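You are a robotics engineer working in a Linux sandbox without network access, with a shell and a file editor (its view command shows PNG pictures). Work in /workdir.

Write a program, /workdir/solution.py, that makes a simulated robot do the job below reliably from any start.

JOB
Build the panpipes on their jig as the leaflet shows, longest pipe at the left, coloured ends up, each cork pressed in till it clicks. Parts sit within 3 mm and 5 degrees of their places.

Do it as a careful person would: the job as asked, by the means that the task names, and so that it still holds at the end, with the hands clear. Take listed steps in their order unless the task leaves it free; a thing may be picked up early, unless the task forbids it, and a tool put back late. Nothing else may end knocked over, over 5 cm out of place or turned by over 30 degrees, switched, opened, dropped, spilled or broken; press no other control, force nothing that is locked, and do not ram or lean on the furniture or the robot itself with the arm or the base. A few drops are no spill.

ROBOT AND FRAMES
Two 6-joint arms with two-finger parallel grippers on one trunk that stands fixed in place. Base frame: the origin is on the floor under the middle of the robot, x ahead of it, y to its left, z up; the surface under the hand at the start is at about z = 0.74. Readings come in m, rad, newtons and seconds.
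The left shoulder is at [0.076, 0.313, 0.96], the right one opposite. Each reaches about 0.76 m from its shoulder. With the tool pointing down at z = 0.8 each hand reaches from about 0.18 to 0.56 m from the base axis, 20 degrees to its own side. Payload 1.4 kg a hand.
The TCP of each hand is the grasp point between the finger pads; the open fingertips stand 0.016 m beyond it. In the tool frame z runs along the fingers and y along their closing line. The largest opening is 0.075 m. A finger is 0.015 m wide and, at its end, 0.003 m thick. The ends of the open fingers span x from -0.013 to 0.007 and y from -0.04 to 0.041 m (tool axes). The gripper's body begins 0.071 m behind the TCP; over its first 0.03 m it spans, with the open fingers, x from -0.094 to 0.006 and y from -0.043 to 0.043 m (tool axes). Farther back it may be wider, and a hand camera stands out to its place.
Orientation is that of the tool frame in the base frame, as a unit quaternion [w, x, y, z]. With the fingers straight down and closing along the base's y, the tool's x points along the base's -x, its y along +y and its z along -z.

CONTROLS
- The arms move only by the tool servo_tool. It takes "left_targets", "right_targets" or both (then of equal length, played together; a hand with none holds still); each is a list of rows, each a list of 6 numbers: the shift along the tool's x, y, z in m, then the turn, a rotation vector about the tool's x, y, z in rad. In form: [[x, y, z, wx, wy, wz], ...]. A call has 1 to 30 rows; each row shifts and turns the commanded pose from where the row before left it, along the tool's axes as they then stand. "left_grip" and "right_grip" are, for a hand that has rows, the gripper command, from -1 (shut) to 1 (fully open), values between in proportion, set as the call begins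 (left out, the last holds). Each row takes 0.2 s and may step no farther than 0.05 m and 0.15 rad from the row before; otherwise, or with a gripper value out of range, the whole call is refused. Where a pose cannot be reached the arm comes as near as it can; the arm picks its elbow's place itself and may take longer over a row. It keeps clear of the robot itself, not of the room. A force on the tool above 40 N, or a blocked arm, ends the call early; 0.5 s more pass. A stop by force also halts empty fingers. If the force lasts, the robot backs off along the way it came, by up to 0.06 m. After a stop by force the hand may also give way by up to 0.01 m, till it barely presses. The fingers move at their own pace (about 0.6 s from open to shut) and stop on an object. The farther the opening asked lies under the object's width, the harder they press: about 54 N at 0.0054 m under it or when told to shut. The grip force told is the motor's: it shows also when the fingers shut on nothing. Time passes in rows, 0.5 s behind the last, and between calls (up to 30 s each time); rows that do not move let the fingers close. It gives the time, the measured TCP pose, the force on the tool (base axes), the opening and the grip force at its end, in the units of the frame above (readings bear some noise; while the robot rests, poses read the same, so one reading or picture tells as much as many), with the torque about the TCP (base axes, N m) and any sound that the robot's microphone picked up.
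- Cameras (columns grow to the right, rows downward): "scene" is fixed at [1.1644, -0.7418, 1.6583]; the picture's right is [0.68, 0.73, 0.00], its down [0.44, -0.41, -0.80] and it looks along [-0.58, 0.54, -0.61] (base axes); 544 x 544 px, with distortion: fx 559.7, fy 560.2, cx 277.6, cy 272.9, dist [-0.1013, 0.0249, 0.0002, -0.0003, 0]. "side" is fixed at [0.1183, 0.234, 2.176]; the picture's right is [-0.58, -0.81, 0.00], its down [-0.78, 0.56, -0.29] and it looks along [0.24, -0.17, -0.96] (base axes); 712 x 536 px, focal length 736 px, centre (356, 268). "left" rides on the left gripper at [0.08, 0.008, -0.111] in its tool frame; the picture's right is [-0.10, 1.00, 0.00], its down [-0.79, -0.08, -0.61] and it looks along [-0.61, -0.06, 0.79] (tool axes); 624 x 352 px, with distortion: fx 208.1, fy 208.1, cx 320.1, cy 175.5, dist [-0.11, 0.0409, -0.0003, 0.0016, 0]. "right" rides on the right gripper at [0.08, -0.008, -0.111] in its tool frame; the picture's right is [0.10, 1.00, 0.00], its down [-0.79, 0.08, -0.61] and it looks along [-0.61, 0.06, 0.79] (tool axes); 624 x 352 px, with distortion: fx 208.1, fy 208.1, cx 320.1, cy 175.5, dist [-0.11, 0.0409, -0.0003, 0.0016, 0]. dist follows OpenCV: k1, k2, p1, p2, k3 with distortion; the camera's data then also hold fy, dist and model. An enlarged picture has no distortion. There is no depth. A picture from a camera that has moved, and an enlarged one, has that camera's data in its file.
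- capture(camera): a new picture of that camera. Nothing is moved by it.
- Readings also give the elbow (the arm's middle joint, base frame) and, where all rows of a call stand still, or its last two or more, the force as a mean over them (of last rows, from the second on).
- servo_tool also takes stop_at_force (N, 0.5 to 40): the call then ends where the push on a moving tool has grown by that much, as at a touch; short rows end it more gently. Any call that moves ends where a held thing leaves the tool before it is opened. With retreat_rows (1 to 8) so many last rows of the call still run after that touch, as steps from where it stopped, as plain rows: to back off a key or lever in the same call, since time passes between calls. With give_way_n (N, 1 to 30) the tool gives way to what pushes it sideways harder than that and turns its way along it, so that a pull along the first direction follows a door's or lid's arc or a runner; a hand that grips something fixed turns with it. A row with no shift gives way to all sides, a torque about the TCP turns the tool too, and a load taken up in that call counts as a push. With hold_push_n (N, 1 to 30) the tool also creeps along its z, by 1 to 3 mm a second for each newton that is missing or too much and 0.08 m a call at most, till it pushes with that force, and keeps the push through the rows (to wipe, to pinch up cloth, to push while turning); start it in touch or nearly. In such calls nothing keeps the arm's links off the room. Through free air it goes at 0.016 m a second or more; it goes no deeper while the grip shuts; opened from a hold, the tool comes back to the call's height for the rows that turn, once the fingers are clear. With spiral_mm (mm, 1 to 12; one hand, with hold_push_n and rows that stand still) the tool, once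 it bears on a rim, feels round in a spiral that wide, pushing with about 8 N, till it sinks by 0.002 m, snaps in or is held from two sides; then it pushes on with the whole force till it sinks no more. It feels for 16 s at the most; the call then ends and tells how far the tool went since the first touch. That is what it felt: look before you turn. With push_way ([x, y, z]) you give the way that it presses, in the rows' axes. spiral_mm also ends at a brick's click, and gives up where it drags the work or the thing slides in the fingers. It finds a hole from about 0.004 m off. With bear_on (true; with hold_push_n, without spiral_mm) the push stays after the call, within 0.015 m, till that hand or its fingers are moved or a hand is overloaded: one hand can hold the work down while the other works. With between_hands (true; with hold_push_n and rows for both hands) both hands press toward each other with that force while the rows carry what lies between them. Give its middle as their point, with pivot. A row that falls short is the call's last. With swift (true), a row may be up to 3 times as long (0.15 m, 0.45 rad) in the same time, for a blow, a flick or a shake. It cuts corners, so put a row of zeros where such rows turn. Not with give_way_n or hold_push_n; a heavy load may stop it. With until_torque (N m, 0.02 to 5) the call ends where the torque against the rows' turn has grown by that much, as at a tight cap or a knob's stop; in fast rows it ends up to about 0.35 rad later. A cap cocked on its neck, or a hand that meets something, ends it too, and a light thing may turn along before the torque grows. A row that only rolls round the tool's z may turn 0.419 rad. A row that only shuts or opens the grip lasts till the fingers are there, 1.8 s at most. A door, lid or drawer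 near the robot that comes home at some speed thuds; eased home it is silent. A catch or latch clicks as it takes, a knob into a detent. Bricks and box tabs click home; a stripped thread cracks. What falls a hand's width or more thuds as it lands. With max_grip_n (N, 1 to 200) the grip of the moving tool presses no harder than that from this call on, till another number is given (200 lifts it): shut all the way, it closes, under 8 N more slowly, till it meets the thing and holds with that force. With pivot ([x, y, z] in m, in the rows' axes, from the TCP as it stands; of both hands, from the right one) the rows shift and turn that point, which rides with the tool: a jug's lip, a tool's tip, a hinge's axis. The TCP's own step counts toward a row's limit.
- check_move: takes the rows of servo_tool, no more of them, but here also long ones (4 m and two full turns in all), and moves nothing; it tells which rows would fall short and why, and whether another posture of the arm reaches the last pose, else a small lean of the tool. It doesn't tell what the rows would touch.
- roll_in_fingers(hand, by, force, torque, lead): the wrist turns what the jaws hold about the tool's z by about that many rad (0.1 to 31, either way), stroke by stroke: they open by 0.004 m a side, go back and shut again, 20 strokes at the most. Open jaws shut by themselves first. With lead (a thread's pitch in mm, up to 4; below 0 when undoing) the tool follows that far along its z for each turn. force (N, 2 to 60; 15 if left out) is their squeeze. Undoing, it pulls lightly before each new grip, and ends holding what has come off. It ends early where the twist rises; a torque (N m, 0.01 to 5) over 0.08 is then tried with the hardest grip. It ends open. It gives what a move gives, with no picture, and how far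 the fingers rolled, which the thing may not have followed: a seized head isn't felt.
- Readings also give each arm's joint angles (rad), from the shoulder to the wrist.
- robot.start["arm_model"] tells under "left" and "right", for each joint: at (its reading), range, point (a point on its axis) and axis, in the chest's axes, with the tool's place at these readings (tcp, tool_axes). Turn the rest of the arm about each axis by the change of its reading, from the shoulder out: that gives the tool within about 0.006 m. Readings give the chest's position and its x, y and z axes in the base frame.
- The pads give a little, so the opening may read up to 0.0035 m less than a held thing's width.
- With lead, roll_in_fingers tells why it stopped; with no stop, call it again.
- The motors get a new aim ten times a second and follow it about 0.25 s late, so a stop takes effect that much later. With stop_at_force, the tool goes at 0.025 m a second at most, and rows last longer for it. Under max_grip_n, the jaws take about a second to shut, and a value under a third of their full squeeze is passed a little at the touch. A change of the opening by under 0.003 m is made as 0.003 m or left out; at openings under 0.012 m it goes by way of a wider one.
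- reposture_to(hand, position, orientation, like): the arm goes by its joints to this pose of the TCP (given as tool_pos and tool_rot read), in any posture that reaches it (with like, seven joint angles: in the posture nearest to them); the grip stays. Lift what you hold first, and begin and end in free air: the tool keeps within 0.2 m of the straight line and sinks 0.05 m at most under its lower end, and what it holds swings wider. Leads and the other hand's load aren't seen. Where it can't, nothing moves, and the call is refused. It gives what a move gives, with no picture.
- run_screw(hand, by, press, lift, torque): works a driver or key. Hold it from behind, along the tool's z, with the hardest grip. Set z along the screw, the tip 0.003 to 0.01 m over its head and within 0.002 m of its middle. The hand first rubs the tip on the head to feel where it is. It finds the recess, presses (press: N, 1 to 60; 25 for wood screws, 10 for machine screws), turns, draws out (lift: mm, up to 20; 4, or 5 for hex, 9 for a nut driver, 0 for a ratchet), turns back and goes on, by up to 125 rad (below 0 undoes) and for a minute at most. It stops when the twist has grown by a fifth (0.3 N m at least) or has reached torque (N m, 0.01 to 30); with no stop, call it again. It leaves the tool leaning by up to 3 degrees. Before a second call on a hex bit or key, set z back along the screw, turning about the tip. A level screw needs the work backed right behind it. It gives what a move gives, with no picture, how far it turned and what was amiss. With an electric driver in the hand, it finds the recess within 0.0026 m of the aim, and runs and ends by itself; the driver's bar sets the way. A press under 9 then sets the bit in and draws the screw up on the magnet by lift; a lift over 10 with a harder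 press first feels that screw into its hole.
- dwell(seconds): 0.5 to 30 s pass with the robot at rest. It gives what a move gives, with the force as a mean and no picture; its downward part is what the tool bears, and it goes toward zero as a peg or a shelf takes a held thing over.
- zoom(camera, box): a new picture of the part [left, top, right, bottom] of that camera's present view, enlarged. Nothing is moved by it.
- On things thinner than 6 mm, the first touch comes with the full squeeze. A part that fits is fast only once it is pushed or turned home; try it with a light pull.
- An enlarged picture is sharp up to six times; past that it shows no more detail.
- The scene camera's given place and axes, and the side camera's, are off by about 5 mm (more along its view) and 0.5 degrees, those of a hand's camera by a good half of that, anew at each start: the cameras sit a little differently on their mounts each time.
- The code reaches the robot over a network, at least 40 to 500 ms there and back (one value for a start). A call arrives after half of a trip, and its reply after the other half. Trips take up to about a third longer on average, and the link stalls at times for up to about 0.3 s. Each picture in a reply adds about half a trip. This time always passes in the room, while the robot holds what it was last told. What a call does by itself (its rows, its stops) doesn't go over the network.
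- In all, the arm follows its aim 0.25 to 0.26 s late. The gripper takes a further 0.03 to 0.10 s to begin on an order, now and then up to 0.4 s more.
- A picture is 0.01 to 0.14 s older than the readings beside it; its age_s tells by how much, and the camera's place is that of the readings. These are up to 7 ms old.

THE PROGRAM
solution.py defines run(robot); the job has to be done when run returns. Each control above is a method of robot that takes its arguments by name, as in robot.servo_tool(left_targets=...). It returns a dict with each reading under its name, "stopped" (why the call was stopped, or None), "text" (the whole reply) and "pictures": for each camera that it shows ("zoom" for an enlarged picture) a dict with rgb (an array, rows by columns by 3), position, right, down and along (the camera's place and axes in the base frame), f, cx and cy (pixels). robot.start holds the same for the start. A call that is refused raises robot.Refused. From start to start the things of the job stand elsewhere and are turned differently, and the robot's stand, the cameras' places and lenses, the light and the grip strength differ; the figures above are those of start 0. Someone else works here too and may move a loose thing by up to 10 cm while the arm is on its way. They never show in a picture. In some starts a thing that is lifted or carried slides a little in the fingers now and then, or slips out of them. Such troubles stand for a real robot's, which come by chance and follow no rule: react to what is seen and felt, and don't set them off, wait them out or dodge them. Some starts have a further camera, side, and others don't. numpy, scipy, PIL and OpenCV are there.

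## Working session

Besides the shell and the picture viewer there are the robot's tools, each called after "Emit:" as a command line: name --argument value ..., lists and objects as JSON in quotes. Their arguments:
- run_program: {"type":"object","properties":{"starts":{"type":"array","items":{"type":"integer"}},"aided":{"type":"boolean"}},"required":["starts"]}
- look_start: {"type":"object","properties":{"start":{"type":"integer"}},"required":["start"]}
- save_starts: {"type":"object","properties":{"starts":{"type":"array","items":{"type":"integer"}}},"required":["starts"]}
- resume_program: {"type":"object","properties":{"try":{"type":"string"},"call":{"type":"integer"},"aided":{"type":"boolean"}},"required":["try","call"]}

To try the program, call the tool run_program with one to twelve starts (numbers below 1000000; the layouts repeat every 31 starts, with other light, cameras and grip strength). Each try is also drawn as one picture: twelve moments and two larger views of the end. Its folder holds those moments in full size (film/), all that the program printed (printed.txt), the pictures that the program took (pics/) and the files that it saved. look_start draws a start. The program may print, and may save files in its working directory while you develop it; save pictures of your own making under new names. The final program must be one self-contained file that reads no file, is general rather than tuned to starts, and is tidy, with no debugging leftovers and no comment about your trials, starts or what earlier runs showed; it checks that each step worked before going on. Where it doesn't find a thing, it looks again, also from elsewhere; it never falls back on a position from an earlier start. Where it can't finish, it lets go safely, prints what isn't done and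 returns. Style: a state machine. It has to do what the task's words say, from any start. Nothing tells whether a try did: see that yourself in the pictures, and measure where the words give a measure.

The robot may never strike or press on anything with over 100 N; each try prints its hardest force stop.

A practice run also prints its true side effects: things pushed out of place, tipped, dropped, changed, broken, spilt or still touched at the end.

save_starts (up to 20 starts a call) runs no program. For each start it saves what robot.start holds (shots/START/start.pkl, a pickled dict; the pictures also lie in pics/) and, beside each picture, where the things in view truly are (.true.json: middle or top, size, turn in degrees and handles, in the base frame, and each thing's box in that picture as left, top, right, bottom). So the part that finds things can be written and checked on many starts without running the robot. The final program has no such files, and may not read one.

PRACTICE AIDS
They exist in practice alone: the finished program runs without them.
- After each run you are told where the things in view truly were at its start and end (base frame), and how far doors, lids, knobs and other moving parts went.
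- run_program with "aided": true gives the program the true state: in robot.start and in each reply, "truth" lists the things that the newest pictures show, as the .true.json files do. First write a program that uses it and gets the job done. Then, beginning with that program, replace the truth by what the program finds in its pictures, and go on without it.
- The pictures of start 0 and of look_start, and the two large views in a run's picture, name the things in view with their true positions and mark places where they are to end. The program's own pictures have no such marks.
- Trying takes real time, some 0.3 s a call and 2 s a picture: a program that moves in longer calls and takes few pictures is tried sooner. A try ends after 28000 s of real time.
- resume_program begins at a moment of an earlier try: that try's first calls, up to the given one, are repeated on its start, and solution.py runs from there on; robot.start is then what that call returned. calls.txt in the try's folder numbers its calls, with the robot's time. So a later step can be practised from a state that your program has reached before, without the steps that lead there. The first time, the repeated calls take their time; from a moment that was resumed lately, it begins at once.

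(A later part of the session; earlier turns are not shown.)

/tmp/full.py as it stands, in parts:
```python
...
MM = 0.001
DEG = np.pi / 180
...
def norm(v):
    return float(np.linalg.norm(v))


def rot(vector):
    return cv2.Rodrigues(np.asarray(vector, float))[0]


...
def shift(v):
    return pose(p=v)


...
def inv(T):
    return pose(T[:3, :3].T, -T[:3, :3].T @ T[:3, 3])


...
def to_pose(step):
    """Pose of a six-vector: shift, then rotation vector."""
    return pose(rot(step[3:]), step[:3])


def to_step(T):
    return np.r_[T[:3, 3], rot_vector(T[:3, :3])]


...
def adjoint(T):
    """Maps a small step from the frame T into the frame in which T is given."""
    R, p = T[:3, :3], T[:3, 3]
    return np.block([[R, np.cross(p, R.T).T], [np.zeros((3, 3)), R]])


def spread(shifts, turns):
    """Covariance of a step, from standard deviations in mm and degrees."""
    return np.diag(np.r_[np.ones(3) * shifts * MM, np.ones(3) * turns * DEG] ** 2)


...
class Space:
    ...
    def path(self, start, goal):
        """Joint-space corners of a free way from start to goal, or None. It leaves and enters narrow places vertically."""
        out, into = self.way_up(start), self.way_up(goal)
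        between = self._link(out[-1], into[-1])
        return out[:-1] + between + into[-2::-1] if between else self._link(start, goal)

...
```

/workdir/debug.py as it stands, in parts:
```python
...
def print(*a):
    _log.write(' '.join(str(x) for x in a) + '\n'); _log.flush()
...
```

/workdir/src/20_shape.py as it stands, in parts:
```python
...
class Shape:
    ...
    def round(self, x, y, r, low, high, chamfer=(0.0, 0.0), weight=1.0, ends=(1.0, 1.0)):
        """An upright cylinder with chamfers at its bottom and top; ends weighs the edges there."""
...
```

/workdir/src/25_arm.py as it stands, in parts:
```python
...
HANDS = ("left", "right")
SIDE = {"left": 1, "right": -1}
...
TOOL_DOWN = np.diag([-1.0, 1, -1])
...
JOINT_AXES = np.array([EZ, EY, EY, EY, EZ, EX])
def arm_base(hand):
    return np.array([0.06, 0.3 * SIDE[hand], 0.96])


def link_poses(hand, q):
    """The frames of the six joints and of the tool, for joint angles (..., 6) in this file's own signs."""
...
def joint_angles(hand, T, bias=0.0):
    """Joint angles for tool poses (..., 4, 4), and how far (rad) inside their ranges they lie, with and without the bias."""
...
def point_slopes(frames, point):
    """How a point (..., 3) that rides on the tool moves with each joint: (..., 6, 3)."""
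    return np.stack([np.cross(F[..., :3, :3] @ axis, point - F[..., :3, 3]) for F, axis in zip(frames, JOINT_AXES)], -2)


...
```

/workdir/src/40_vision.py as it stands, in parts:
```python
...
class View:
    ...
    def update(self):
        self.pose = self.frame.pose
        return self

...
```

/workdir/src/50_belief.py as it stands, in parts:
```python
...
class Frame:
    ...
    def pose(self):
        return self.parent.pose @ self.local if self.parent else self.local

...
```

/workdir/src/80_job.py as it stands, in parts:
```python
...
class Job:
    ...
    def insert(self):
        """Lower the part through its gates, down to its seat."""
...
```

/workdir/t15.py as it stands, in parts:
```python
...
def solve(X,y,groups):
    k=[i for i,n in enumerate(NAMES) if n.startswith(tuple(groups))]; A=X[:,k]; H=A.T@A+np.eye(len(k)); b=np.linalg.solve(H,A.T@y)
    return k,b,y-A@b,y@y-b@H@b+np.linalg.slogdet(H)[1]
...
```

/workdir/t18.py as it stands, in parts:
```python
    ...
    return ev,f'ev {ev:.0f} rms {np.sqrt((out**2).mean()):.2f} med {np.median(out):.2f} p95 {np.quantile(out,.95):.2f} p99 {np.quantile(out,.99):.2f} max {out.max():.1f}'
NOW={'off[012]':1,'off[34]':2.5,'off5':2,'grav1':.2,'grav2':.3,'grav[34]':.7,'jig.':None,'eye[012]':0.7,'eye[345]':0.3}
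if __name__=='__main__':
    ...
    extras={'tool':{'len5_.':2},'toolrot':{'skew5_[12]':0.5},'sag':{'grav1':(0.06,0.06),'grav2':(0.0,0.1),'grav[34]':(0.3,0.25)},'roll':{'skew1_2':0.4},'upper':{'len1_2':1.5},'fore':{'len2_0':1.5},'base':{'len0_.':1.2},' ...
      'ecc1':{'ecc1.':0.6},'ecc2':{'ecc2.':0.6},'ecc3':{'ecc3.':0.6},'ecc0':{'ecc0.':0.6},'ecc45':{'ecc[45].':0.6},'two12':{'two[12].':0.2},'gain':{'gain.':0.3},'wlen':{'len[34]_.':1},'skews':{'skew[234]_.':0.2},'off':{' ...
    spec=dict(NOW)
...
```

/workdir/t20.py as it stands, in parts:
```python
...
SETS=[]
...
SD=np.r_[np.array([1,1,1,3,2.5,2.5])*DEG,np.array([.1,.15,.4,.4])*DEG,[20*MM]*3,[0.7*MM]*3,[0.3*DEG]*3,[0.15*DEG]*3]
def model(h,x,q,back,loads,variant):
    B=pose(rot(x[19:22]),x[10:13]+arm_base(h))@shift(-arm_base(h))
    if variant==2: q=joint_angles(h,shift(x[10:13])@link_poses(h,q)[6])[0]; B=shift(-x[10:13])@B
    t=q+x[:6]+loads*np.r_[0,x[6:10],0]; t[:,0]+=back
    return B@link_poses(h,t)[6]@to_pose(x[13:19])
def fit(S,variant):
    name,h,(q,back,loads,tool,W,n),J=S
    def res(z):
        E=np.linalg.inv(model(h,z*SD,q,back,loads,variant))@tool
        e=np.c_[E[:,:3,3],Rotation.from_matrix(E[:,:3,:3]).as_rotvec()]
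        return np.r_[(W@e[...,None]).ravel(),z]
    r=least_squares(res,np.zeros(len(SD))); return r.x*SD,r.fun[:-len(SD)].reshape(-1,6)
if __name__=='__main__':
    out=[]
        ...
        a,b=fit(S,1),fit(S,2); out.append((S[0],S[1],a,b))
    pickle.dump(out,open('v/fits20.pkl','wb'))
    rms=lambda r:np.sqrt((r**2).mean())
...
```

```bash
cd /workdir && cat > t21.py <<'E'
from t20 import *
import re
fits={(o[0],o[1]):o[2][0] for o in pickle.load(open('v/fits20.pkl','rb'))}
def ref_slopes(h,ref):
    T=pose(TOOL_DOWN,(ref[0],ref[1]*SIDE[h],ref[2])); return point_slopes(link_poses(h,joint_angles(h,T)[0]),T[:3,3])
RUNS={}
for name,h,(Q,back,loads,tool,W,N),J in SETS:
    x=fits[name,h]; P=model(h,x,Q,back,loads,1)
    for q,ld,T,p,w,n in zip(Q,loads,tool,P,W,N):
        fr=[shift(x[10:13])@F for F in link_poses(h,q+x[:6])]; c={}
        for j in range(6):
            A=adjoint(inv(fr[6])@fr[j]); ax=A[:,3:]@JOINT_AXES[j]
            c[f'off{j}']=ax*DEG; c[f'grav{j}']=ax*ld[j]*DEG; c[f'gsgn{j}']=ax*np.tanh(ld[j]/0.03)*DEG; c[f'gain{j}']=ax*q[j]*DEG
            for k in range(3): c[f'len{j}_{k}']=A[:,k]*MM; c[f'skew{j}_{k}']=A[:,3+k]*DEG
        A=adjoint(inv(fr[6])@shift(arm_base(h)+x[10:13]))
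        for k in range(3): c[f'base{k}']=A[:,k]*MM; c[f'tilt{k}']=A[:,3+k]*DEG*(SIDE[h] if k!=1 else 1); c[f'eye{k}']=np.eye(6)[k]*MM; c[f'eye{3+k}']=np.eye(6)[3+k]*DEG
        y=to_step(inv(p)@T)+sum(c[f'off{j}']*x[j]/DEG for j in range(6))+sum(c[f'grav{j}']*x[5+j]/DEG for j in range(1,5))+A@np.r_[x[10:13],x[19:22]]+x[13:19]
        RUNS.setdefault(name,[]).append((n,h,np.array(list(c.values())).T,-adjoint(inv(fr[6])@J),y,w,q)); NAMES=list(c)
def score(spec,ref=None,full=False,qmin=0):
    m,s=np.zeros((2,len(NAMES)))
    for pat,v in spec.items():
        for i,n in enumerate(NAMES):
            if re.fullmatch(pat,n): m[i],s[i]=v if isinstance(v,tuple) else (0,v)
    k=np.flatnonzero(s); K=len(k); M={h:np.eye(len(NAMES)) for h in HANDS}
    if ref is not None:
        for h in HANDS: M[h][np.ix_([NAMES.index(f'base{i}') for i in range(3)],[NAMES.index(f'off{j}') for j in range(6)])]=-ref_slopes(h,ref).T*DEG/MM
    out=[];ev=0;tags=[];ends=[];jigs=[]
    for name,rows in RUNS.items():
        P=np.eye(2*K+6); b=np.zeros(2*K+6); js=np.r_[40*MM,40*MM,0.15*MM,0.08*DEG,0.08*DEG,8*DEG]
        for i,(n,h,X,Jg,y,w,q) in enumerate(sorted(rows,key=lambda r:r[0])):
            if q[2]<qmin*DEG: continue
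            X=X@M[h]; a=np.zeros((6,2*K+6)); o=K*(h=='right'); a[:,o:o+K]=X[:,k]*s[k]; a[:,-6:]=Jg*js
            a=w@a; e=w@(y-X@m)-a@b; S=a@P@a.T+np.eye(6); V=w@spread(4,0.4)@w.T
            d=np.linalg.solve(w,V@np.linalg.solve(V+np.eye(6),e))[:3]
            ev+=min(e@np.linalg.solve(S,e),40)+np.linalg.slogdet(S)[1]
            if i>=2: out.append(norm(d)/MM); tags.append((name,h,n,np.round(q/DEG).astype(int).tolist()))
            G=P@a.T@np.linalg.inv(S); b=b+G@e; P=P-G@a@P
        ends+=[b[:K]*s[k]+m[k],b[K:2*K]*s[k]+m[k]]; jigs.append(norm((b[-6:]*js)[:2])/MM)
    out=np.array(out)
    if full: return out,tags,{NAMES[j]:(round(np.mean(v),2),round(np.std(v),2)) for j,v in zip(k,np.array(ends).T)}
    return ev,f'ev {ev:.0f} rms {np.sqrt((out**2).mean()):.2f} med {np.median(out):.2f} p95 {np.quantile(out,.95):.2f} p99 {np.quantile(out,.99):.2f} max {out.max():.1f} jig {np.mean(jigs):.1f}'
NOW={'off[012]':1,'off[34]':2.5,'off5':2,'grav1':.2,'grav2':.3,'grav[34]':.7,'eye[012]':0.4,'eye[345]':0.3}
SAG={'grav1':(0.05,0.05),'grav2':(0.0,0.08),'grav[34]':(0.25,0.25)}; REF=(0.36,0.3,0.85)
if __name__=='__main__':
    print('now      ',score(NOW)[1]); print('ref      ',score(NOW,REF)[1]); spec={**NOW,**SAG}; print('ref+sag  ',score(spec,REF)[1])
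    for ref in [(x,y,z) for x in (0.32,0.38,0.44) for y in (0.3,) for z in (0.8,0.88,0.96)]+[(0.38,0.24,0.88),(0.38,0.36,0.88)]: print(ref,score(spec,ref)[1])
    extras={'base':{'base.':1.2},'tilt':{'tilt[01]':0.3},'tiltc':{'tilt0':(0.3,0),'tilt1':(-0.4,0)},'roll':{'skew1_2':0.3},'lens':{'len1_2':1,'len2_0':1},'tool':{'len5_.':1.2},'gsgn':{'gsgn[34]':0.15},'gain':{'gain.':0.2},'off':{'off[012]':0.6,'off4':1.5,'off5':2.5}}
    for _ in range(5):
        r=sorted((score({**spec,**v},REF),n) for n,v in extras.items())
        print(r[0][1],r[0][0][1],'| next',[(n,int(s[0]-r[0][0][0])) for s,n in r[1:4]]); spec.update(extras.pop(r[0][1]))
    print(score(spec,REF,True)[2])
E
time python3 t21.py | sed 's/np.float64//g'
```

```text
now       ev 17164 rms 3.42 med 1.83 p95 6.87 p99 13.60 max 21.0 jig 10.1
ref       ev 16807 rms 3.12 med 1.81 p95 6.25 p99 10.92 max 16.2 jig 3.6
ref+sag   ev 16435 rms 2.92 med 1.78 p95 5.87 p99 10.63 max 17.1 jig 3.2
(0.32, 0.3, 0.8) ev 16662 rms 2.97 med 1.78 p95 5.87 p99 10.47 max 17.1 jig 4.2
(0.32, 0.3, 0.88) ev 16361 rms 2.93 med 1.76 p95 5.75 p99 10.58 max 17.2 jig 3.2
(0.32, 0.3, 0.96) ev 16244 rms 2.92 med 1.75 p95 5.73 p99 10.72 max 17.5 jig 2.3
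(0.38, 0.3, 0.8) ev 16526 rms 2.94 med 1.79 p95 5.85 p99 10.61 max 17.1 jig 3.5
(0.38, 0.3, 0.88) ev 16352 rms 2.91 med 1.77 p95 5.61 p99 10.34 max 17.2 jig 2.5
(0.38, 0.3, 0.96) ev 16283 rms 2.90 med 1.76 p95 5.61 p99 10.14 max 17.6 jig 1.7
(0.44, 0.3, 0.8) ev 16348 rms 2.91 med 1.78 p95 5.60 p99 10.19 max 17.2 jig 2.5
(0.44, 0.3, 0.88) ev 16267 rms 2.89 med 1.76 p95 5.53 p99 10.16 max 17.4 jig 1.7
(0.44, 0.3, 0.96) ev 16251 rms 2.89 med 1.77 p95 5.34 p99 10.16 max 17.8 jig 1.2
(0.38, 0.24, 0.88) ev 17362 rms 3.05 med 1.89 p95 5.87 p99 10.71 max 16.7 jig 2.6
(0.38, 0.36, 0.88) ev 16272 rms 2.94 med 1.72 p95 5.66 p99 10.78 max 17.8 jig 2.3
tilt ev 14062 rms 2.73 med 1.58 p95 5.37 p99 10.21 max 17.7 jig 1.6 | next [('tiltc', 94), ('base', 1597), ('gain', 1810)]
off ev 13919 rms 2.69 med 1.55 p95 5.13 p99 10.21 max 17.8 jig 1.5 | next [('base', 39), ('gsgn', 52), ('lens', 80)]
base ev 13810 rms 2.67 med 1.52 p95 4.97 p99 10.17 max 17.9 jig 1.2 | next [('gsgn', 22), ('lens', 30), ('roll', 50)]
gsgn ev 13731 rms 2.67 med 1.52 p95 4.96 p99 10.09 max 17.9 jig 1.2 | next [('lens', 34), ('tiltc', 63), ('roll', 112)]
lens ev 13685 rms 2.66 med 1.54 p95 4.86 p99 9.68 max 18.0 jig 1.1 | next [('tiltc', 46), ('roll', 82), ('tool', 176)]
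{'off0': ((0.11), (0.37)), 'off1': ((0.11), (0.41)), 'grav1': ((0.04), (0.02)), 'len1_2': ((-0.02), (0.96)), 'off2': ((0.21), (0.37)), 'grav2': ((-0.02), (0.03)), 'len2_0': ((0.08), (0.75)), 'off3': ((0.06), (2.44)), 'grav3': ((0.2), (0.11)), 'gsgn3': ((0.04), (0.06)), 'off4': ((-0.33), (1.27)), 'grav4': ((0.27), (0.15)), 'gsgn4': ((0.06), (0.08)), 'off5': ((0.21), (2.3)), 'base0': ((-0.0), (0.2)), 'tilt0': ((0.2), (0.17)), 'eye0': ((-0.51), (0.26)), 'eye3': ((0.03), (0.07)), 'base1': ((-0.0), (0.71)), 'tilt1': ((-0.49), (0.26)), 'eye1': ((-0.01), (0.15)), 'eye4': ((-0.0), (0.12)), 'base2': ((0.39), (0.51)), 'eye2': ((0.0), (0.19)), 'eye5': ((0.01), (0.08))}
real	0m9.563s
user	0m9.276s
sys	0m0.062s
```

```bash
cd /workdir && sed -n '1,135p' src/60_planning.py; grep -n "arm_base\|link_poses\|joint_angles\|\.hand" src/60_planning.py src/30_things.py src/20_shape.py | cut -c1-170
```

```text
# ---------------------------------------------------------------- clearance and paths

FAR = 0.03
TRAVEL_MARGIN, CLUTTER_HEIGHT = 0.014, 0.018


class Space:
    """The free space of one arm, with its fingers at each of the gaps (mm) and, maybe, a load (shape, pose in the tool)."""

    def __init__(self, hand, bias, bodies, gaps, load=None, shunned=()):
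        self.hand, self.bias, self.shunned = hand, bias, shunned
        self.bodies = [(shape, inv(T), apply(T, shape.corners())) for shape, T in bodies]
        on_tool = np.unique(np.vstack([hand_shape(int(gap)).balls for gap in gaps] + [CAMERA_STALK.balls]), axis=0)
        own = len(on_tool)
        if load:
            on_tool = np.vstack([on_tool, np.c_[apply(load[1], load[0].balls[:, :3]), load[0].balls[:, 3]]])
        slack = 0.035 * np.maximum(np.linalg.norm(on_tool[:, :3] - EZ * TIP * MM, axis=1) - 0.02, 0)
        slack[own:] *= 0.3
        self.groups = [(6, on_tool[:, :3])] + [(j, s.balls[:, :3]) for j, s in LINKS.items() if j > 1]
        self.radii = np.concatenate([on_tool[:, 3] + slack] + [s.balls[:, 3] + 0.008 for j, s in LINKS.items() if j > 1])

    def clearance(self, qs, floor=TABLE):
        """For each row of joint angles: the least distance from the floor and the bodies, up to FAR."""
        if len(qs) > 1000:
            return np.concatenate([self.clearance(rows, floor) for rows in np.array_split(qs, len(qs) // 500)])
        frames = link_poses(self.hand, qs)
        centres = np.concatenate([apply(frames[j], points) for j, points in self.groups], 1)
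        gaps = centres[..., 2] - floor - self.radii
        x, y, z = np.moveaxis(centres, -1, 0).astype(np.float32)
        reach = np.float32(self.radii + FAR)
        for shape, back, corners in self.bodies:
            low, high = np.float32(corners.min(0)), np.float32(corners.max(0))
            rows, balls = np.nonzero((z < high[2] + reach) & (x > low[0] - reach) & (x < high[0] + reach)
                                     & (y > low[1] - reach) & (y < high[1] + reach))
            if len(rows):
                distance = shape.distance(apply(back, centres[rows, balls])) - self.radii[balls]
                gaps[rows, balls] = np.minimum(gaps[rows, balls], distance)
        return np.minimum(gaps.min(1), FAR)

    def cost(self, poses, way, wanted=0.004, least=0.0008):
        """How awkward each tool pose (..., 4, 4) is, moved by each motion of the way; infinite where it can't be done.

        Awkward are joints near their ends, a hand that comes from the other arm's side, little clearance, and shunned poses.
        """
        lifted = way[:, None] @ poses.reshape(-1, 4, 4)
        qs, room = joint_angles(self.hand, lifted, self.bias)
        room = room.min(0)
        cost = np.where((room > 2.5 * DEG) & (lifted[0, :, 2, 2] < 0.2), 3 * np.maximum(1 - room / (14 * DEG), 0) ** 2, np.inf)
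        cost += 4 * np.maximum(np.abs(qs[0, :, 4]) - 55 * DEG, 0)
        cost += 2 * np.maximum(SIDE[self.hand] * lifted[0, :, 1, 2] - 0.3, 0)
        for T in self.shunned:
            cost += np.exp(-(((lifted[-1] - T) / (0.5, 0.5, 0.5, 0.03)) ** 2).sum((1, 2)))
        free = np.full(len(cost), FAR)
        for level in qs:
            index = np.flatnonzero(np.isfinite(cost) & (free > least))
            if len(index):
                free[index] = np.minimum(free[index], self.clearance(level[index]))
        return np.where(free > least, cost + 4 * np.maximum(1 - free / wanted, 0) ** 2, np.inf).reshape(poses.shape[:-2])

    def way_up(self, q, floor=TABLE + CLUTTER_HEIGHT):
        """Rows of joint angles that lead straight up from q, as far as that brings the arm into the clear."""
        T = link_poses(self.hand, q)[6]
        qs, room = joint_angles(self.hand, np.array([raised(T, 0.01 * k) for k in range(19)]), self.bias)
        free = np.minimum(self.clearance(qs, floor), TRAVEL_MARGIN)
        usable = np.cumprod((free > min(free[0] - 0.001, 0.003)) & (room > min(room[0] - 1e-6, DEG)))
        return [q] + list(qs[1:1 + np.argmax(np.where(usable, free - 0.0001 * np.arange(len(qs)), -1))])

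    def path(self, start, goal):
        """Joint-space corners of a free way from start to goal, or None. It leaves and enters narrow places vertically."""
        out, into = self.way_up(start), self.way_up(goal)
        between = self._link(out[-1], into[-1])
        return out[:-1] + between + into[-2::-1] if between else self._link(start, goal)

    def _link(self, start, goal):
        """A free way that may pass closer near its ends."""
        ends, floor = np.array([start, goal]), TABLE + CLUTTER_HEIGHT
        end_points = link_poses(self.hand, ends)[6][:, :3, 3]
        end_free = self.clearance(ends, floor)

        def free_share(a, b):
            shares = np.linspace(0, 1, int(np.abs(b - a).max() / 0.02) + 2)[1:]
            qs = a + shares[:, None] * (b - a)
            away = np.linalg.norm(link_poses(self.hand, qs)[6][:, None, :3, 3] - end_points, axis=-1)
            needed = np.minimum((end_free - 0.001 + 0.15 * away).min(1), TRAVEL_MARGIN)
            blocked = np.flatnonzero(self.clearance(qs, floor) < needed)
            return 1.0 if not len(blocked) else 0.8 * shares[blocked[0]] - 0.8 * shares[0]

        corners = [start, goal] if free_share(start, goal) == 1 else self._grow_trees(start, goal, free_share)
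        for _ in range(2 if corners and len(corners) > 2 else 0):
            dense = [a + (b - a) * t for a, b in zip(corners, corners[1:]) for t in (0, 1 / 3, 2 / 3)] + [corners[-1]]
            corners, k = [dense[0]], 0
            while k < len(dense) - 1:
                k = next(j for j in range(len(dense) - 1, k, -1) if j == k + 1 or free_share(dense[k], dense[j]) == 1)
                corners.append(dense[k])
        return corners

    def _grow_trees(self, start, goal, free_share):
        trees = [[[start]], [[goal]]]
        low = np.minimum(JOINT_LOW + self.bias + 0.05, np.minimum(start, goal))
        high = np.maximum(JOINT_HIGH + self.bias - 0.05, np.maximum(start, goal))

        def grow(tree, target):
            branch = min(tree, key=lambda b: norm((b[-1] - target) * [1, 1, 0.8, 0.5, 0.4, 0.3]))
            share = free_share(branch[-1], target)
            if share > 0:
                tree.append(branch + [branch[-1] + share * (target - branch[-1])])
            return share

        for turn in range(800):
            mine, other = trees[turn % 2], trees[1 - turn % 2]
            upward = np.array([0, -0.5, 0.15, 0, 0, 0]) * RANDOM.random()
            target = start + (goal - start) * RANDOM.uniform(-0.1, 1.1, 6) + upward + RANDOM.normal(size=6) * (0.1 + turn / 800)
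            if grow(mine, np.clip(target, low, high)) > 0 and grow(other, mine[-1][-1]) == 1:
                return trees[0][-1] + trees[1][-1][-2::-1]
        return None


# ---------------------------------------------------------------- parts, their grips and their berths

TIP_CORNERS = np.array([[FINGER_FRONT, 0, TIP], [FINGER_BACK, 0, TIP]])
ROUND_TURNS, HALF_TURNS = spins(EZ, np.arange(36) * 10 * DEG), spins(EZ, [0, np.pi])
QUARTER = spins(EZ, np.pi / 2)
ON_SIDE = raised(spins(EY, -np.pi / 2), PIPE_RADIUS * MM)


def propped(rest, length):
    """A long thing's rest, about its middle and along y, with one end or the other up on something."""
    return [raised(spins(EX, e * np.arcsin(height / length)) @ rest, height / 2 * MM) for e in (-1, 1) for height in (16, 30)]


def on_plates(*rests):
    """These rests on the table, on the pipe stand and on the cork block."""
    return [raised(rest, height * MM) for rest in rests for height in (0, STAND_TOP, BLOCK_TOP)]
src/60_planning.py:13:        self.hand, self.bias, self.shunned = hand, bias, shunned
src/60_planning.py:28:        frames = link_poses(self.hand, qs)
src/60_planning.py:48:        qs, room = joint_angles(self.hand, lifted, self.bias)
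src/60_planning.py:52:        cost += 2 * np.maximum(SIDE[self.hand] * lifted[0, :, 1, 2] - 0.3, 0)
src/60_planning.py:64:        T = link_poses(self.hand, q)[6]
src/60_planning.py:65:        qs, room = joint_angles(self.hand, np.array([raised(T, 0.01 * k) for k in range(19)]), self.bias)
src/60_planning.py:79:        end_points = link_poses(self.hand, ends)[6][:, :3, 3]
src/60_planning.py:85:            away = np.linalg.norm(link_poses(self.hand, qs)[6][:, None, :3, 3] - end_points, axis=-1)
```

```bash
cd /workdir && cat > /tmp/c.py <<'E'
import sys; sys.path.insert(0,'/workdir')
from t21 import *
BEST={'off[012]':0.6,'off3':2.7,'off4':1.6,'off5':2.5,'grav1':(0.04,0.04),'grav2':(0,0.06),'grav[34]':(0.25,0.22),'eye[012]':0.4,'eye[345]':0.3,'base.':1.5,'tilt0':(0.2,0.25),'tilt1':(-0.5,0.3)}
for ref in [(x,y,z) for x in (0.38,0.44,0.5) for y in (0.3,0.33) for z in (0.92,1.0)]: print(ref,score(BEST,ref)[1])
ref=(0.44,0.3,0.96); print(joint_angles('left',pose(TOOL_DOWN,ref))[0], score(BEST,ref)[1])
o,t,m=score(BEST,ref,True); o0,_,_=score(NOW,None,True)
for k in np.argsort(-o)[:24]: print(t[k],round(o[k],1),round(o0[k],1))
late=np.array([x[2]>60 for x in t]); q3=np.array([x[3][2] for x in t])
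for name,v in (('best',o),('now',o0)):
    print(name,'late rms',np.sqrt((v[late]**2).mean()).round(2),'p99',np.quantile(v[late],.99).round(1),'>5:',(v[late]>5).sum(),[(a,int((late&(q3>=a)&(q3<b)).sum()),np.sqrt((v[late&(q3>=a)&(q3<b)]**2).mean()).round(1)) for a,b in ((0,45),(45,60),(60,80),(80,120),(120,180))])
E
python3 /tmp/c.py | sed 's/np.float64//g'
```

```text
(0.38, 0.3, 0.92) ev 13533 rms 2.50 med 1.49 p95 4.46 p99 9.66 max 16.6 jig 0.9
(0.38, 0.3, 1.0) ev 13533 rms 2.50 med 1.49 p95 4.46 p99 9.62 max 16.7 jig 1.1
(0.38, 0.33, 0.92) ev 13542 rms 2.52 med 1.49 p95 4.49 p99 9.57 max 16.9 jig 1.0
(0.38, 0.33, 1.0) ev 13542 rms 2.52 med 1.49 p95 4.50 p99 9.53 max 17.0 jig 1.2
(0.44, 0.3, 0.92) ev 13541 rms 2.49 med 1.50 p95 4.43 p99 9.66 max 16.7 jig 0.9
(0.44, 0.3, 1.0) ev 13540 rms 2.50 med 1.50 p95 4.43 p99 9.53 max 16.8 jig 1.2
(0.44, 0.33, 0.92) ev 13548 rms 2.51 med 1.51 p95 4.45 p99 9.53 max 16.9 jig 1.0
(0.44, 0.33, 1.0) ev 13547 rms 2.52 med 1.50 p95 4.45 p99 9.52 max 17.0 jig 1.2
(0.5, 0.3, 0.92) ev 13556 rms 2.49 med 1.51 p95 4.43 p99 9.59 max 16.8 jig 1.1
(0.5, 0.3, 1.0) ev 13564 rms 2.50 med 1.51 p95 4.42 p99 9.51 max 16.3 jig 1.4
(0.5, 0.33, 0.92) ev 13562 rms 2.51 med 1.50 p95 4.44 p99 9.50 max 16.9 jig 1.2
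(0.5, 0.33, 1.0) ev 13570 rms 2.51 med 1.52 p95 4.43 p99 9.41 max 16.4 jig 1.5
[  0.0   0.6   1.1   1.4   0.0  -0.0] ev 13541 rms 2.49 med 1.50 p95 4.43 p99 9.64 max 16.7 jig 1.0
('042_start123', 'left', np.int64(32), [-48, -3, 142, -4, 29, -8]) 16.7 17.8
('041_start116', 'left', np.int64(63), [-57, 28, 130, -32, 48, -1]) 14.3 10.5
('041_start112', 'left', np.int64(41), [-17, 34, 100, 24, -42, 69]) 13.5 17.9
('041_start113', 'right', np.int64(616), [32, 55, 33, 68, 53, -66]) 12.6 13.0
('042_start120', 'right', np.int64(27), [65, 21, 128, -22, -35, -16]) 11.8 21.0
('039_start94', 'left', np.int64(99), [-33, 47, 47, 72, -15, 35]) 11.1 13.3
('042_start118', 'left', np.int64(88), [-37, 51, 46, 70, 10, -38]) 10.8 13.7
('041_start113', 'right', np.int64(575), [32, 48, 48, 60, 52, -65]) 10.2 10.2
('041_start112', 'left', np.int64(439), [-20, 8, 84, 65, -24, 89]) 9.8 9.4
('040_start107', 'right', np.int64(336), [29, 28, 101, 4, 42, -39]) 9.7 10.4
('042_start122', 'left', np.int64(127), [-18, 51, 61, 69, -45, -84]) 9.7 7.1
('041_start112', 'left', np.int64(382), [-42, 60, 37, 77, -2, 69]) 9.5 10.0
('040_start103', 'left', np.int64(52), [-32, 42, 79, 43, -20, 56]) 9.3 9.5
('041_start111', 'left', np.int64(41), [-47, 43, 85, 45, -13, 54]) 8.3 15.0
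('040_start107', 'right', np.int64(689), [43, 18, 136, -13, 22, -31]) 7.9 7.4
('039_start99', 'right', np.int64(639), [31, 74, 27, 65, 57, 107]) 7.8 7.1
('041_start111', 'right', np.int64(577), [26, 63, 37, 74, 56, 100]) 7.6 6.6
('040_start104', 'right', np.int64(28), [72, 40, 113, -25, -46, -21]) 7.1 12.5
('041_start111', 'right', np.int64(45), [54, 22, 142, -41, -37, 51]) 7.1 8.7
('042_start138', 'right', np.int64(516), [63, 47, 91, 1, -19, 7]) 7.0 7.2
('040_start101', 'right', np.int64(58), [60, 27, 116, -18, -27, 51]) 7.0 3.3
('041_start113', 'right', np.int64(32), [41, 53, 59, 51, 10, -44]) 6.8 7.2
('042_start138', 'right', np.int64(240), [69, 49, 63, 20, -16, 15]) 6.6 7.1
('039_start96', 'left', np.int64(25), [-13, 22, 120, 45, 15, -101]) 6.6 7.6
best late rms 2.25 p99 7.8 >5: 28 [(0, 50, (3.6)), (45, 148, (2.5)), (60, 189, (2.3)), (80, 296, (2.1)), (120, 299, (1.9))]
now late rms 2.71 p99 9.5 >5: 41 [(0, 50, (3.9)), (45, 148, (3.0)), (60, 189, (2.9)), (80, 296, (2.5)), (120, 299, (2.4))]
```

```bash
cd /workdir && cat > t22.py <<'E'
import t20
from t20 import *
t20.SD[19:21]=0.5*DEG
fits={(o[0],o[1]):o[2][0] for o in pickle.load(open('v/fits20.pkl','rb'))}
def jac(h,q):
    fr=link_poses(h,q); return np.concatenate([point_slopes(fr,fr[6][:,:3,3]),np.stack([F[:,:3,:3]@a for F,a in zip(fr,JOINT_AXES)],1)],-1).transpose(0,2,1),fr[6]
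def diff(A,B): return np.c_[B[:,:3,3]-A[:,:3,3],Rotation.from_matrix(B[:,:3,:3]@A[:,:3,:3].transpose(0,2,1)).as_rotvec()]
def model(h,x,q,back,loads,v):
    B=pose(rot(x[19:22]),x[10:13]+arm_base(h))@shift(-arm_base(h))
    t=q+x[:6]+loads*np.r_[0,x[6:10],0]; t[:,0]+=back
    if v[0]=='base': return B@link_poses(h,t)[6]@to_pose(x[13:19])
    J,T=jac(h,q if v[2]=='read' else t); e=diff(T,B@T)[...,None]
    if v[0]=='damp': d=(J.transpose(0,2,1)@np.linalg.solve(J@J.transpose(0,2,1)+v[1]**2*np.eye(6),e))[...,0]
    if v[0]=='cap': d=np.linalg.solve(J,e)[...,0]; d*=np.minimum(1,v[1]/(np.abs(d).max(1,keepdims=True)+1e-12))
    if v[0]=='back':
        u=q.copy()
        for _ in range(25):
            J,T=jac(h,u if v[2]=='read' else u+t-q); d=(J.transpose(0,2,1)@np.linalg.solve(J@J.transpose(0,2,1)+v[1]**2*np.eye(6),e))[...,0]; u=0.6*u+0.4*(q+d)
        d=u-q
    return link_poses(h,t+d)[6]@to_pose(x[13:19])
t20.model=model
big=[S for S in SETS if abs(fits[S[0],S[1]][10])>9*MM and S[2][0][:,2].min()<55*DEG]
if __name__=='__main__':
  print([S[0][9:]+S[1][0] for S in big])
  for v in [('base',)]+[('damp',l,'read') for l in (0.01,0.02,0.03,0.05)]+[('cap',l,'read') for l in (0.1,0.15,0.2)]+[('back',l,'read') for l in (0.02,0.03,0.05)]:
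    r=[(fit(S,v)[1]**2).sum() for S in big]; print(v,int(sum(r)),[int(a) for a in r])
E
time python3 t22.py
```

```text
['100r', '94l', '96l', '99r', '102l', '103l', '106r', '107r', '109r', '111r', '112l', '113r', '117l', '118l', '118r', '119l', '123l', '138r']
('base',) 4015 [109, 16, 152, 210, 86, 54, 146, 501, 209, 283, 514, 1065, 77, 64, 103, 121, 30, 266]
('damp', 0.01, 'read') 3446 [107, 18, 186, 237, 96, 56, 138, 474, 222, 317, 338, 607, 68, 65, 108, 119, 30, 251]
('damp', 0.02, 'read') 3300 [108, 18, 149, 205, 90, 58, 137, 481, 210, 282, 333, 577, 66, 66, 110, 119, 29, 252]
('damp', 0.03, 'read') 3246 [111, 18, 128, 208, 87, 61, 141, 501, 201, 252, 325, 541, 65, 69, 116, 123, 29, 259]
('damp', 0.05, 'read') 3611 [123, 25, 154, 264, 102, 72, 164, 588, 222, 271, 329, 513, 72, 86, 139, 141, 32, 305]
('cap', 0.1, 'read') 3008 [107, 21, 117, 150, 58, 57, 136, 503, 186, 211, 283, 440, 77, 64, 108, 124, 30, 326]
('cap', 0.15, 'read') 2411 [107, 18, 111, 130, 37, 56, 128, 452, 154, 176, 181, 211, 65, 64, 107, 119, 30, 255]
('cap', 0.2, 'read') 2894 [107, 18, 141, 168, 100, 56, 139, 459, 227, 307, 202, 320, 68, 64, 107, 119, 30, 252]
('back', 0.02, 'read') 3524 [109, 19, 139, 197, 84, 55, 139, 485, 196, 246, 408, 782, 76, 67, 104, 122, 30, 258]
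('back', 0.03, 'read') 3368 [111, 21, 138, 208, 87, 58, 139, 491, 200, 244, 375, 638, 68, 70, 107, 126, 31, 249]
('back', 0.05, 'read') 3646 [124, 27, 158, 260, 100, 71, 166, 586, 230, 268, 365, 522, 74, 86, 134, 140, 35, 293]
real	2m5.952s
user	2m3.681s
sys	0m0.065s
```

```bash
cd /workdir && cat > /tmp/d.py <<'E'
import sys; sys.path.insert(0,'/workdir')
from t22 import *
np.set_printoptions(formatter={'float':lambda v:f'{v:5.2f}'})
few=[S for S in big if S[0][9:]+S[1][0] in ('112l','113r','111r','109r','99r')]
for v in [('cap',l,w) for l in (0.135,0.15,0.165) for w in ('read','true')]:
    r=[(fit(S,v)[1]**2).sum() for S in few]; print(v,int(sum(r)),[int(a) for a in r])
out=[(S[0],S[1],fit(S,('cap',0.15,'read'))) for S in SETS]; pickle.dump(out,open('v/fits22.pkl','wb'))
print('rms',np.sort([np.sqrt((o[2][1]**2).mean()) for o in out])[::-4])
X=np.array([o[2][0] for o in out]); side=np.array([SIDE[o[1]] for o in out]); U=np.r_[[DEG]*10,[MM]*6,[DEG]*6]
for s in (1,-1):
    A=X[side==s]/U; print('mean',A.mean(0)); print('sd  ',A.std(0))
    F=np.c_[A[:,:6],np.ones(len(A))]; Y=A[:,[10,11,12,19,20,21]]; B=np.linalg.lstsq(F,Y,rcond=None)[0]; print(B.T,(Y-F@B).std(0))
for ref in [(0.38,0.3,0.85),(0.38,0.3,0.92),(0.44,0.3,0.92),(0.32,0.33,0.92)]:
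  for h in HANDS:
    T=pose(TOOL_DOWN,(ref[0],ref[1]*SIDE[h],ref[2])); S=point_slopes(link_poses(h,joint_angles(h,T)[0]),T[:3,3]); A=X[side==SIDE[h]]
    e=(A[:,10:13]+np.cross(A[:,19:22],T[:3,3]-arm_base(h))+A[:,:6]@S)/MM; e2=(A[:,10:13]+A[:,:6]@S)/MM; print(ref,h,e.mean(0),e.std(0),'|',e2.mean(0),e2.std(0))
E
time python3 /tmp/d.py
```

```text
('cap', 0.135, 'read') 878 [124, 149, 175, 189, 239]
('cap', 0.135, 'true') 925 [128, 160, 181, 205, 249]
('cap', 0.15, 'read') 855 [130, 154, 176, 181, 211]
('cap', 0.15, 'true') 910 [135, 167, 180, 199, 227]
('cap', 0.165, 'read') 893 [147, 170, 189, 181, 205]
('cap', 0.165, 'true') 981 [152, 205, 191, 200, 232]
rms [ 1.47  1.27  1.22  1.16  1.12  1.10  1.09  1.05  1.02  0.99  0.97  0.94  0.89  0.87  0.83  0.73]
mean [ 0.15  0.16  0.14 -0.52 -0.52 -0.13  0.03  0.01  0.14  0.34 -0.88  0.98  2.49 -0.65 -0.09 -0.25  0.03 -0.01  0.01  0.31 -0.41 -0.01]
sd   [ 0.41  0.54  0.46  2.51  1.29  2.52  0.02  0.04  0.16  0.25  9.80  2.21  2.14  0.30  0.26  0.46  0.10  0.13  0.04  0.22  0.35  0.09]
[[-5.49 -0.10  2.52  4.14 -1.40  0.01  1.06]
 [-4.50  0.77 -0.11  0.00 -2.01 -0.65  0.44]
 [-5.11  1.08 -0.16 -0.46 -1.10 -0.00  2.31]
 [-0.95 -0.07  0.04  0.03 -0.28  0.01  0.33]
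 [-0.54 -0.44 -0.43  0.06 -0.07 -0.00 -0.21]
 [-0.32 -0.03  0.09 -0.00 -0.11  0.01 -0.03]] [ 0.94  0.66  1.10  0.18  0.21  0.06]
mean [ 0.12  0.34  0.18  0.51 -0.19  0.55  0.04 -0.01  0.22  0.40  3.23 -0.47  0.58 -0.57  0.02 -0.26  0.02  0.06  0.01 -0.17 -0.73 -0.02]
sd   [ 0.37  0.44  0.33  2.17  1.26  2.11  0.02  0.03  0.07  0.18  8.68  2.28  1.96  0.25  0.20  0.35  0.05  0.08  0.04  0.19  0.26  0.11]
[[-0.30  0.66  2.58  3.99 -0.29 -0.02  0.50]
 [-3.06 -0.02  1.26 -0.06 -1.90 -0.67 -0.29]
 [-1.76  2.52  1.04 -0.71 -0.72  0.04 -0.04]
 [ 0.42 -0.01 -0.23 -0.02  0.07 -0.02 -0.14]
 [-0.08 -0.30 -0.41 -0.02 -0.04  0.01 -0.55]
 [-0.44 -0.06 -0.04  0.01 -0.14  0.01  0.03]] [ 1.04  0.68  1.13  0.14  0.22  0.06]
(0.38, 0.3, 0.85) left [ 0.96  0.76  3.13] [ 1.93  1.10  1.35] | [ 0.17  0.23  0.82] [ 2.26  1.24  2.61]
(0.38, 0.3, 0.85) right [ 0.75 -0.40  2.72] [ 1.32  0.81  1.09] | [-0.65  0.07 -1.37] [ 1.51  1.20  1.66]
(0.38, 0.3, 0.92) left [ 0.80  0.38  3.09] [ 1.74  1.05  1.38] | [ 0.51  0.23  0.78] [ 1.85  1.24  2.68]
(0.38, 0.3, 0.92) right [ 0.46 -0.19  2.65] [ 1.30  0.85  1.08] | [-0.05  0.07 -1.43] [ 1.36  1.20  1.68]
(0.44, 0.3, 0.92) left [ 0.87  0.53  3.35] [ 1.61  0.85  1.67] | [ 0.58  0.39  0.60] [ 1.71  1.08  3.02]
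(0.44, 0.3, 0.92) right [ 0.56 -0.09  3.06] [ 1.21  0.82  1.35] | [ 0.05  0.19 -1.79] [ 1.27  1.21  1.94]
(0.32, 0.33, 0.92) left [ 0.83  0.37  2.95] [ 1.82  1.89  1.34] | [ 0.53  0.21  0.90] [ 1.94  1.91  2.43]
(0.32, 0.33, 0.92) right [ 0.43  0.04  2.34] [ 1.30  1.21  1.02] | [-0.07  0.27 -1.07] [ 1.38  1.30  1.55]
real	0m18.638s
user	0m18.131s
sys	0m0.128s
```

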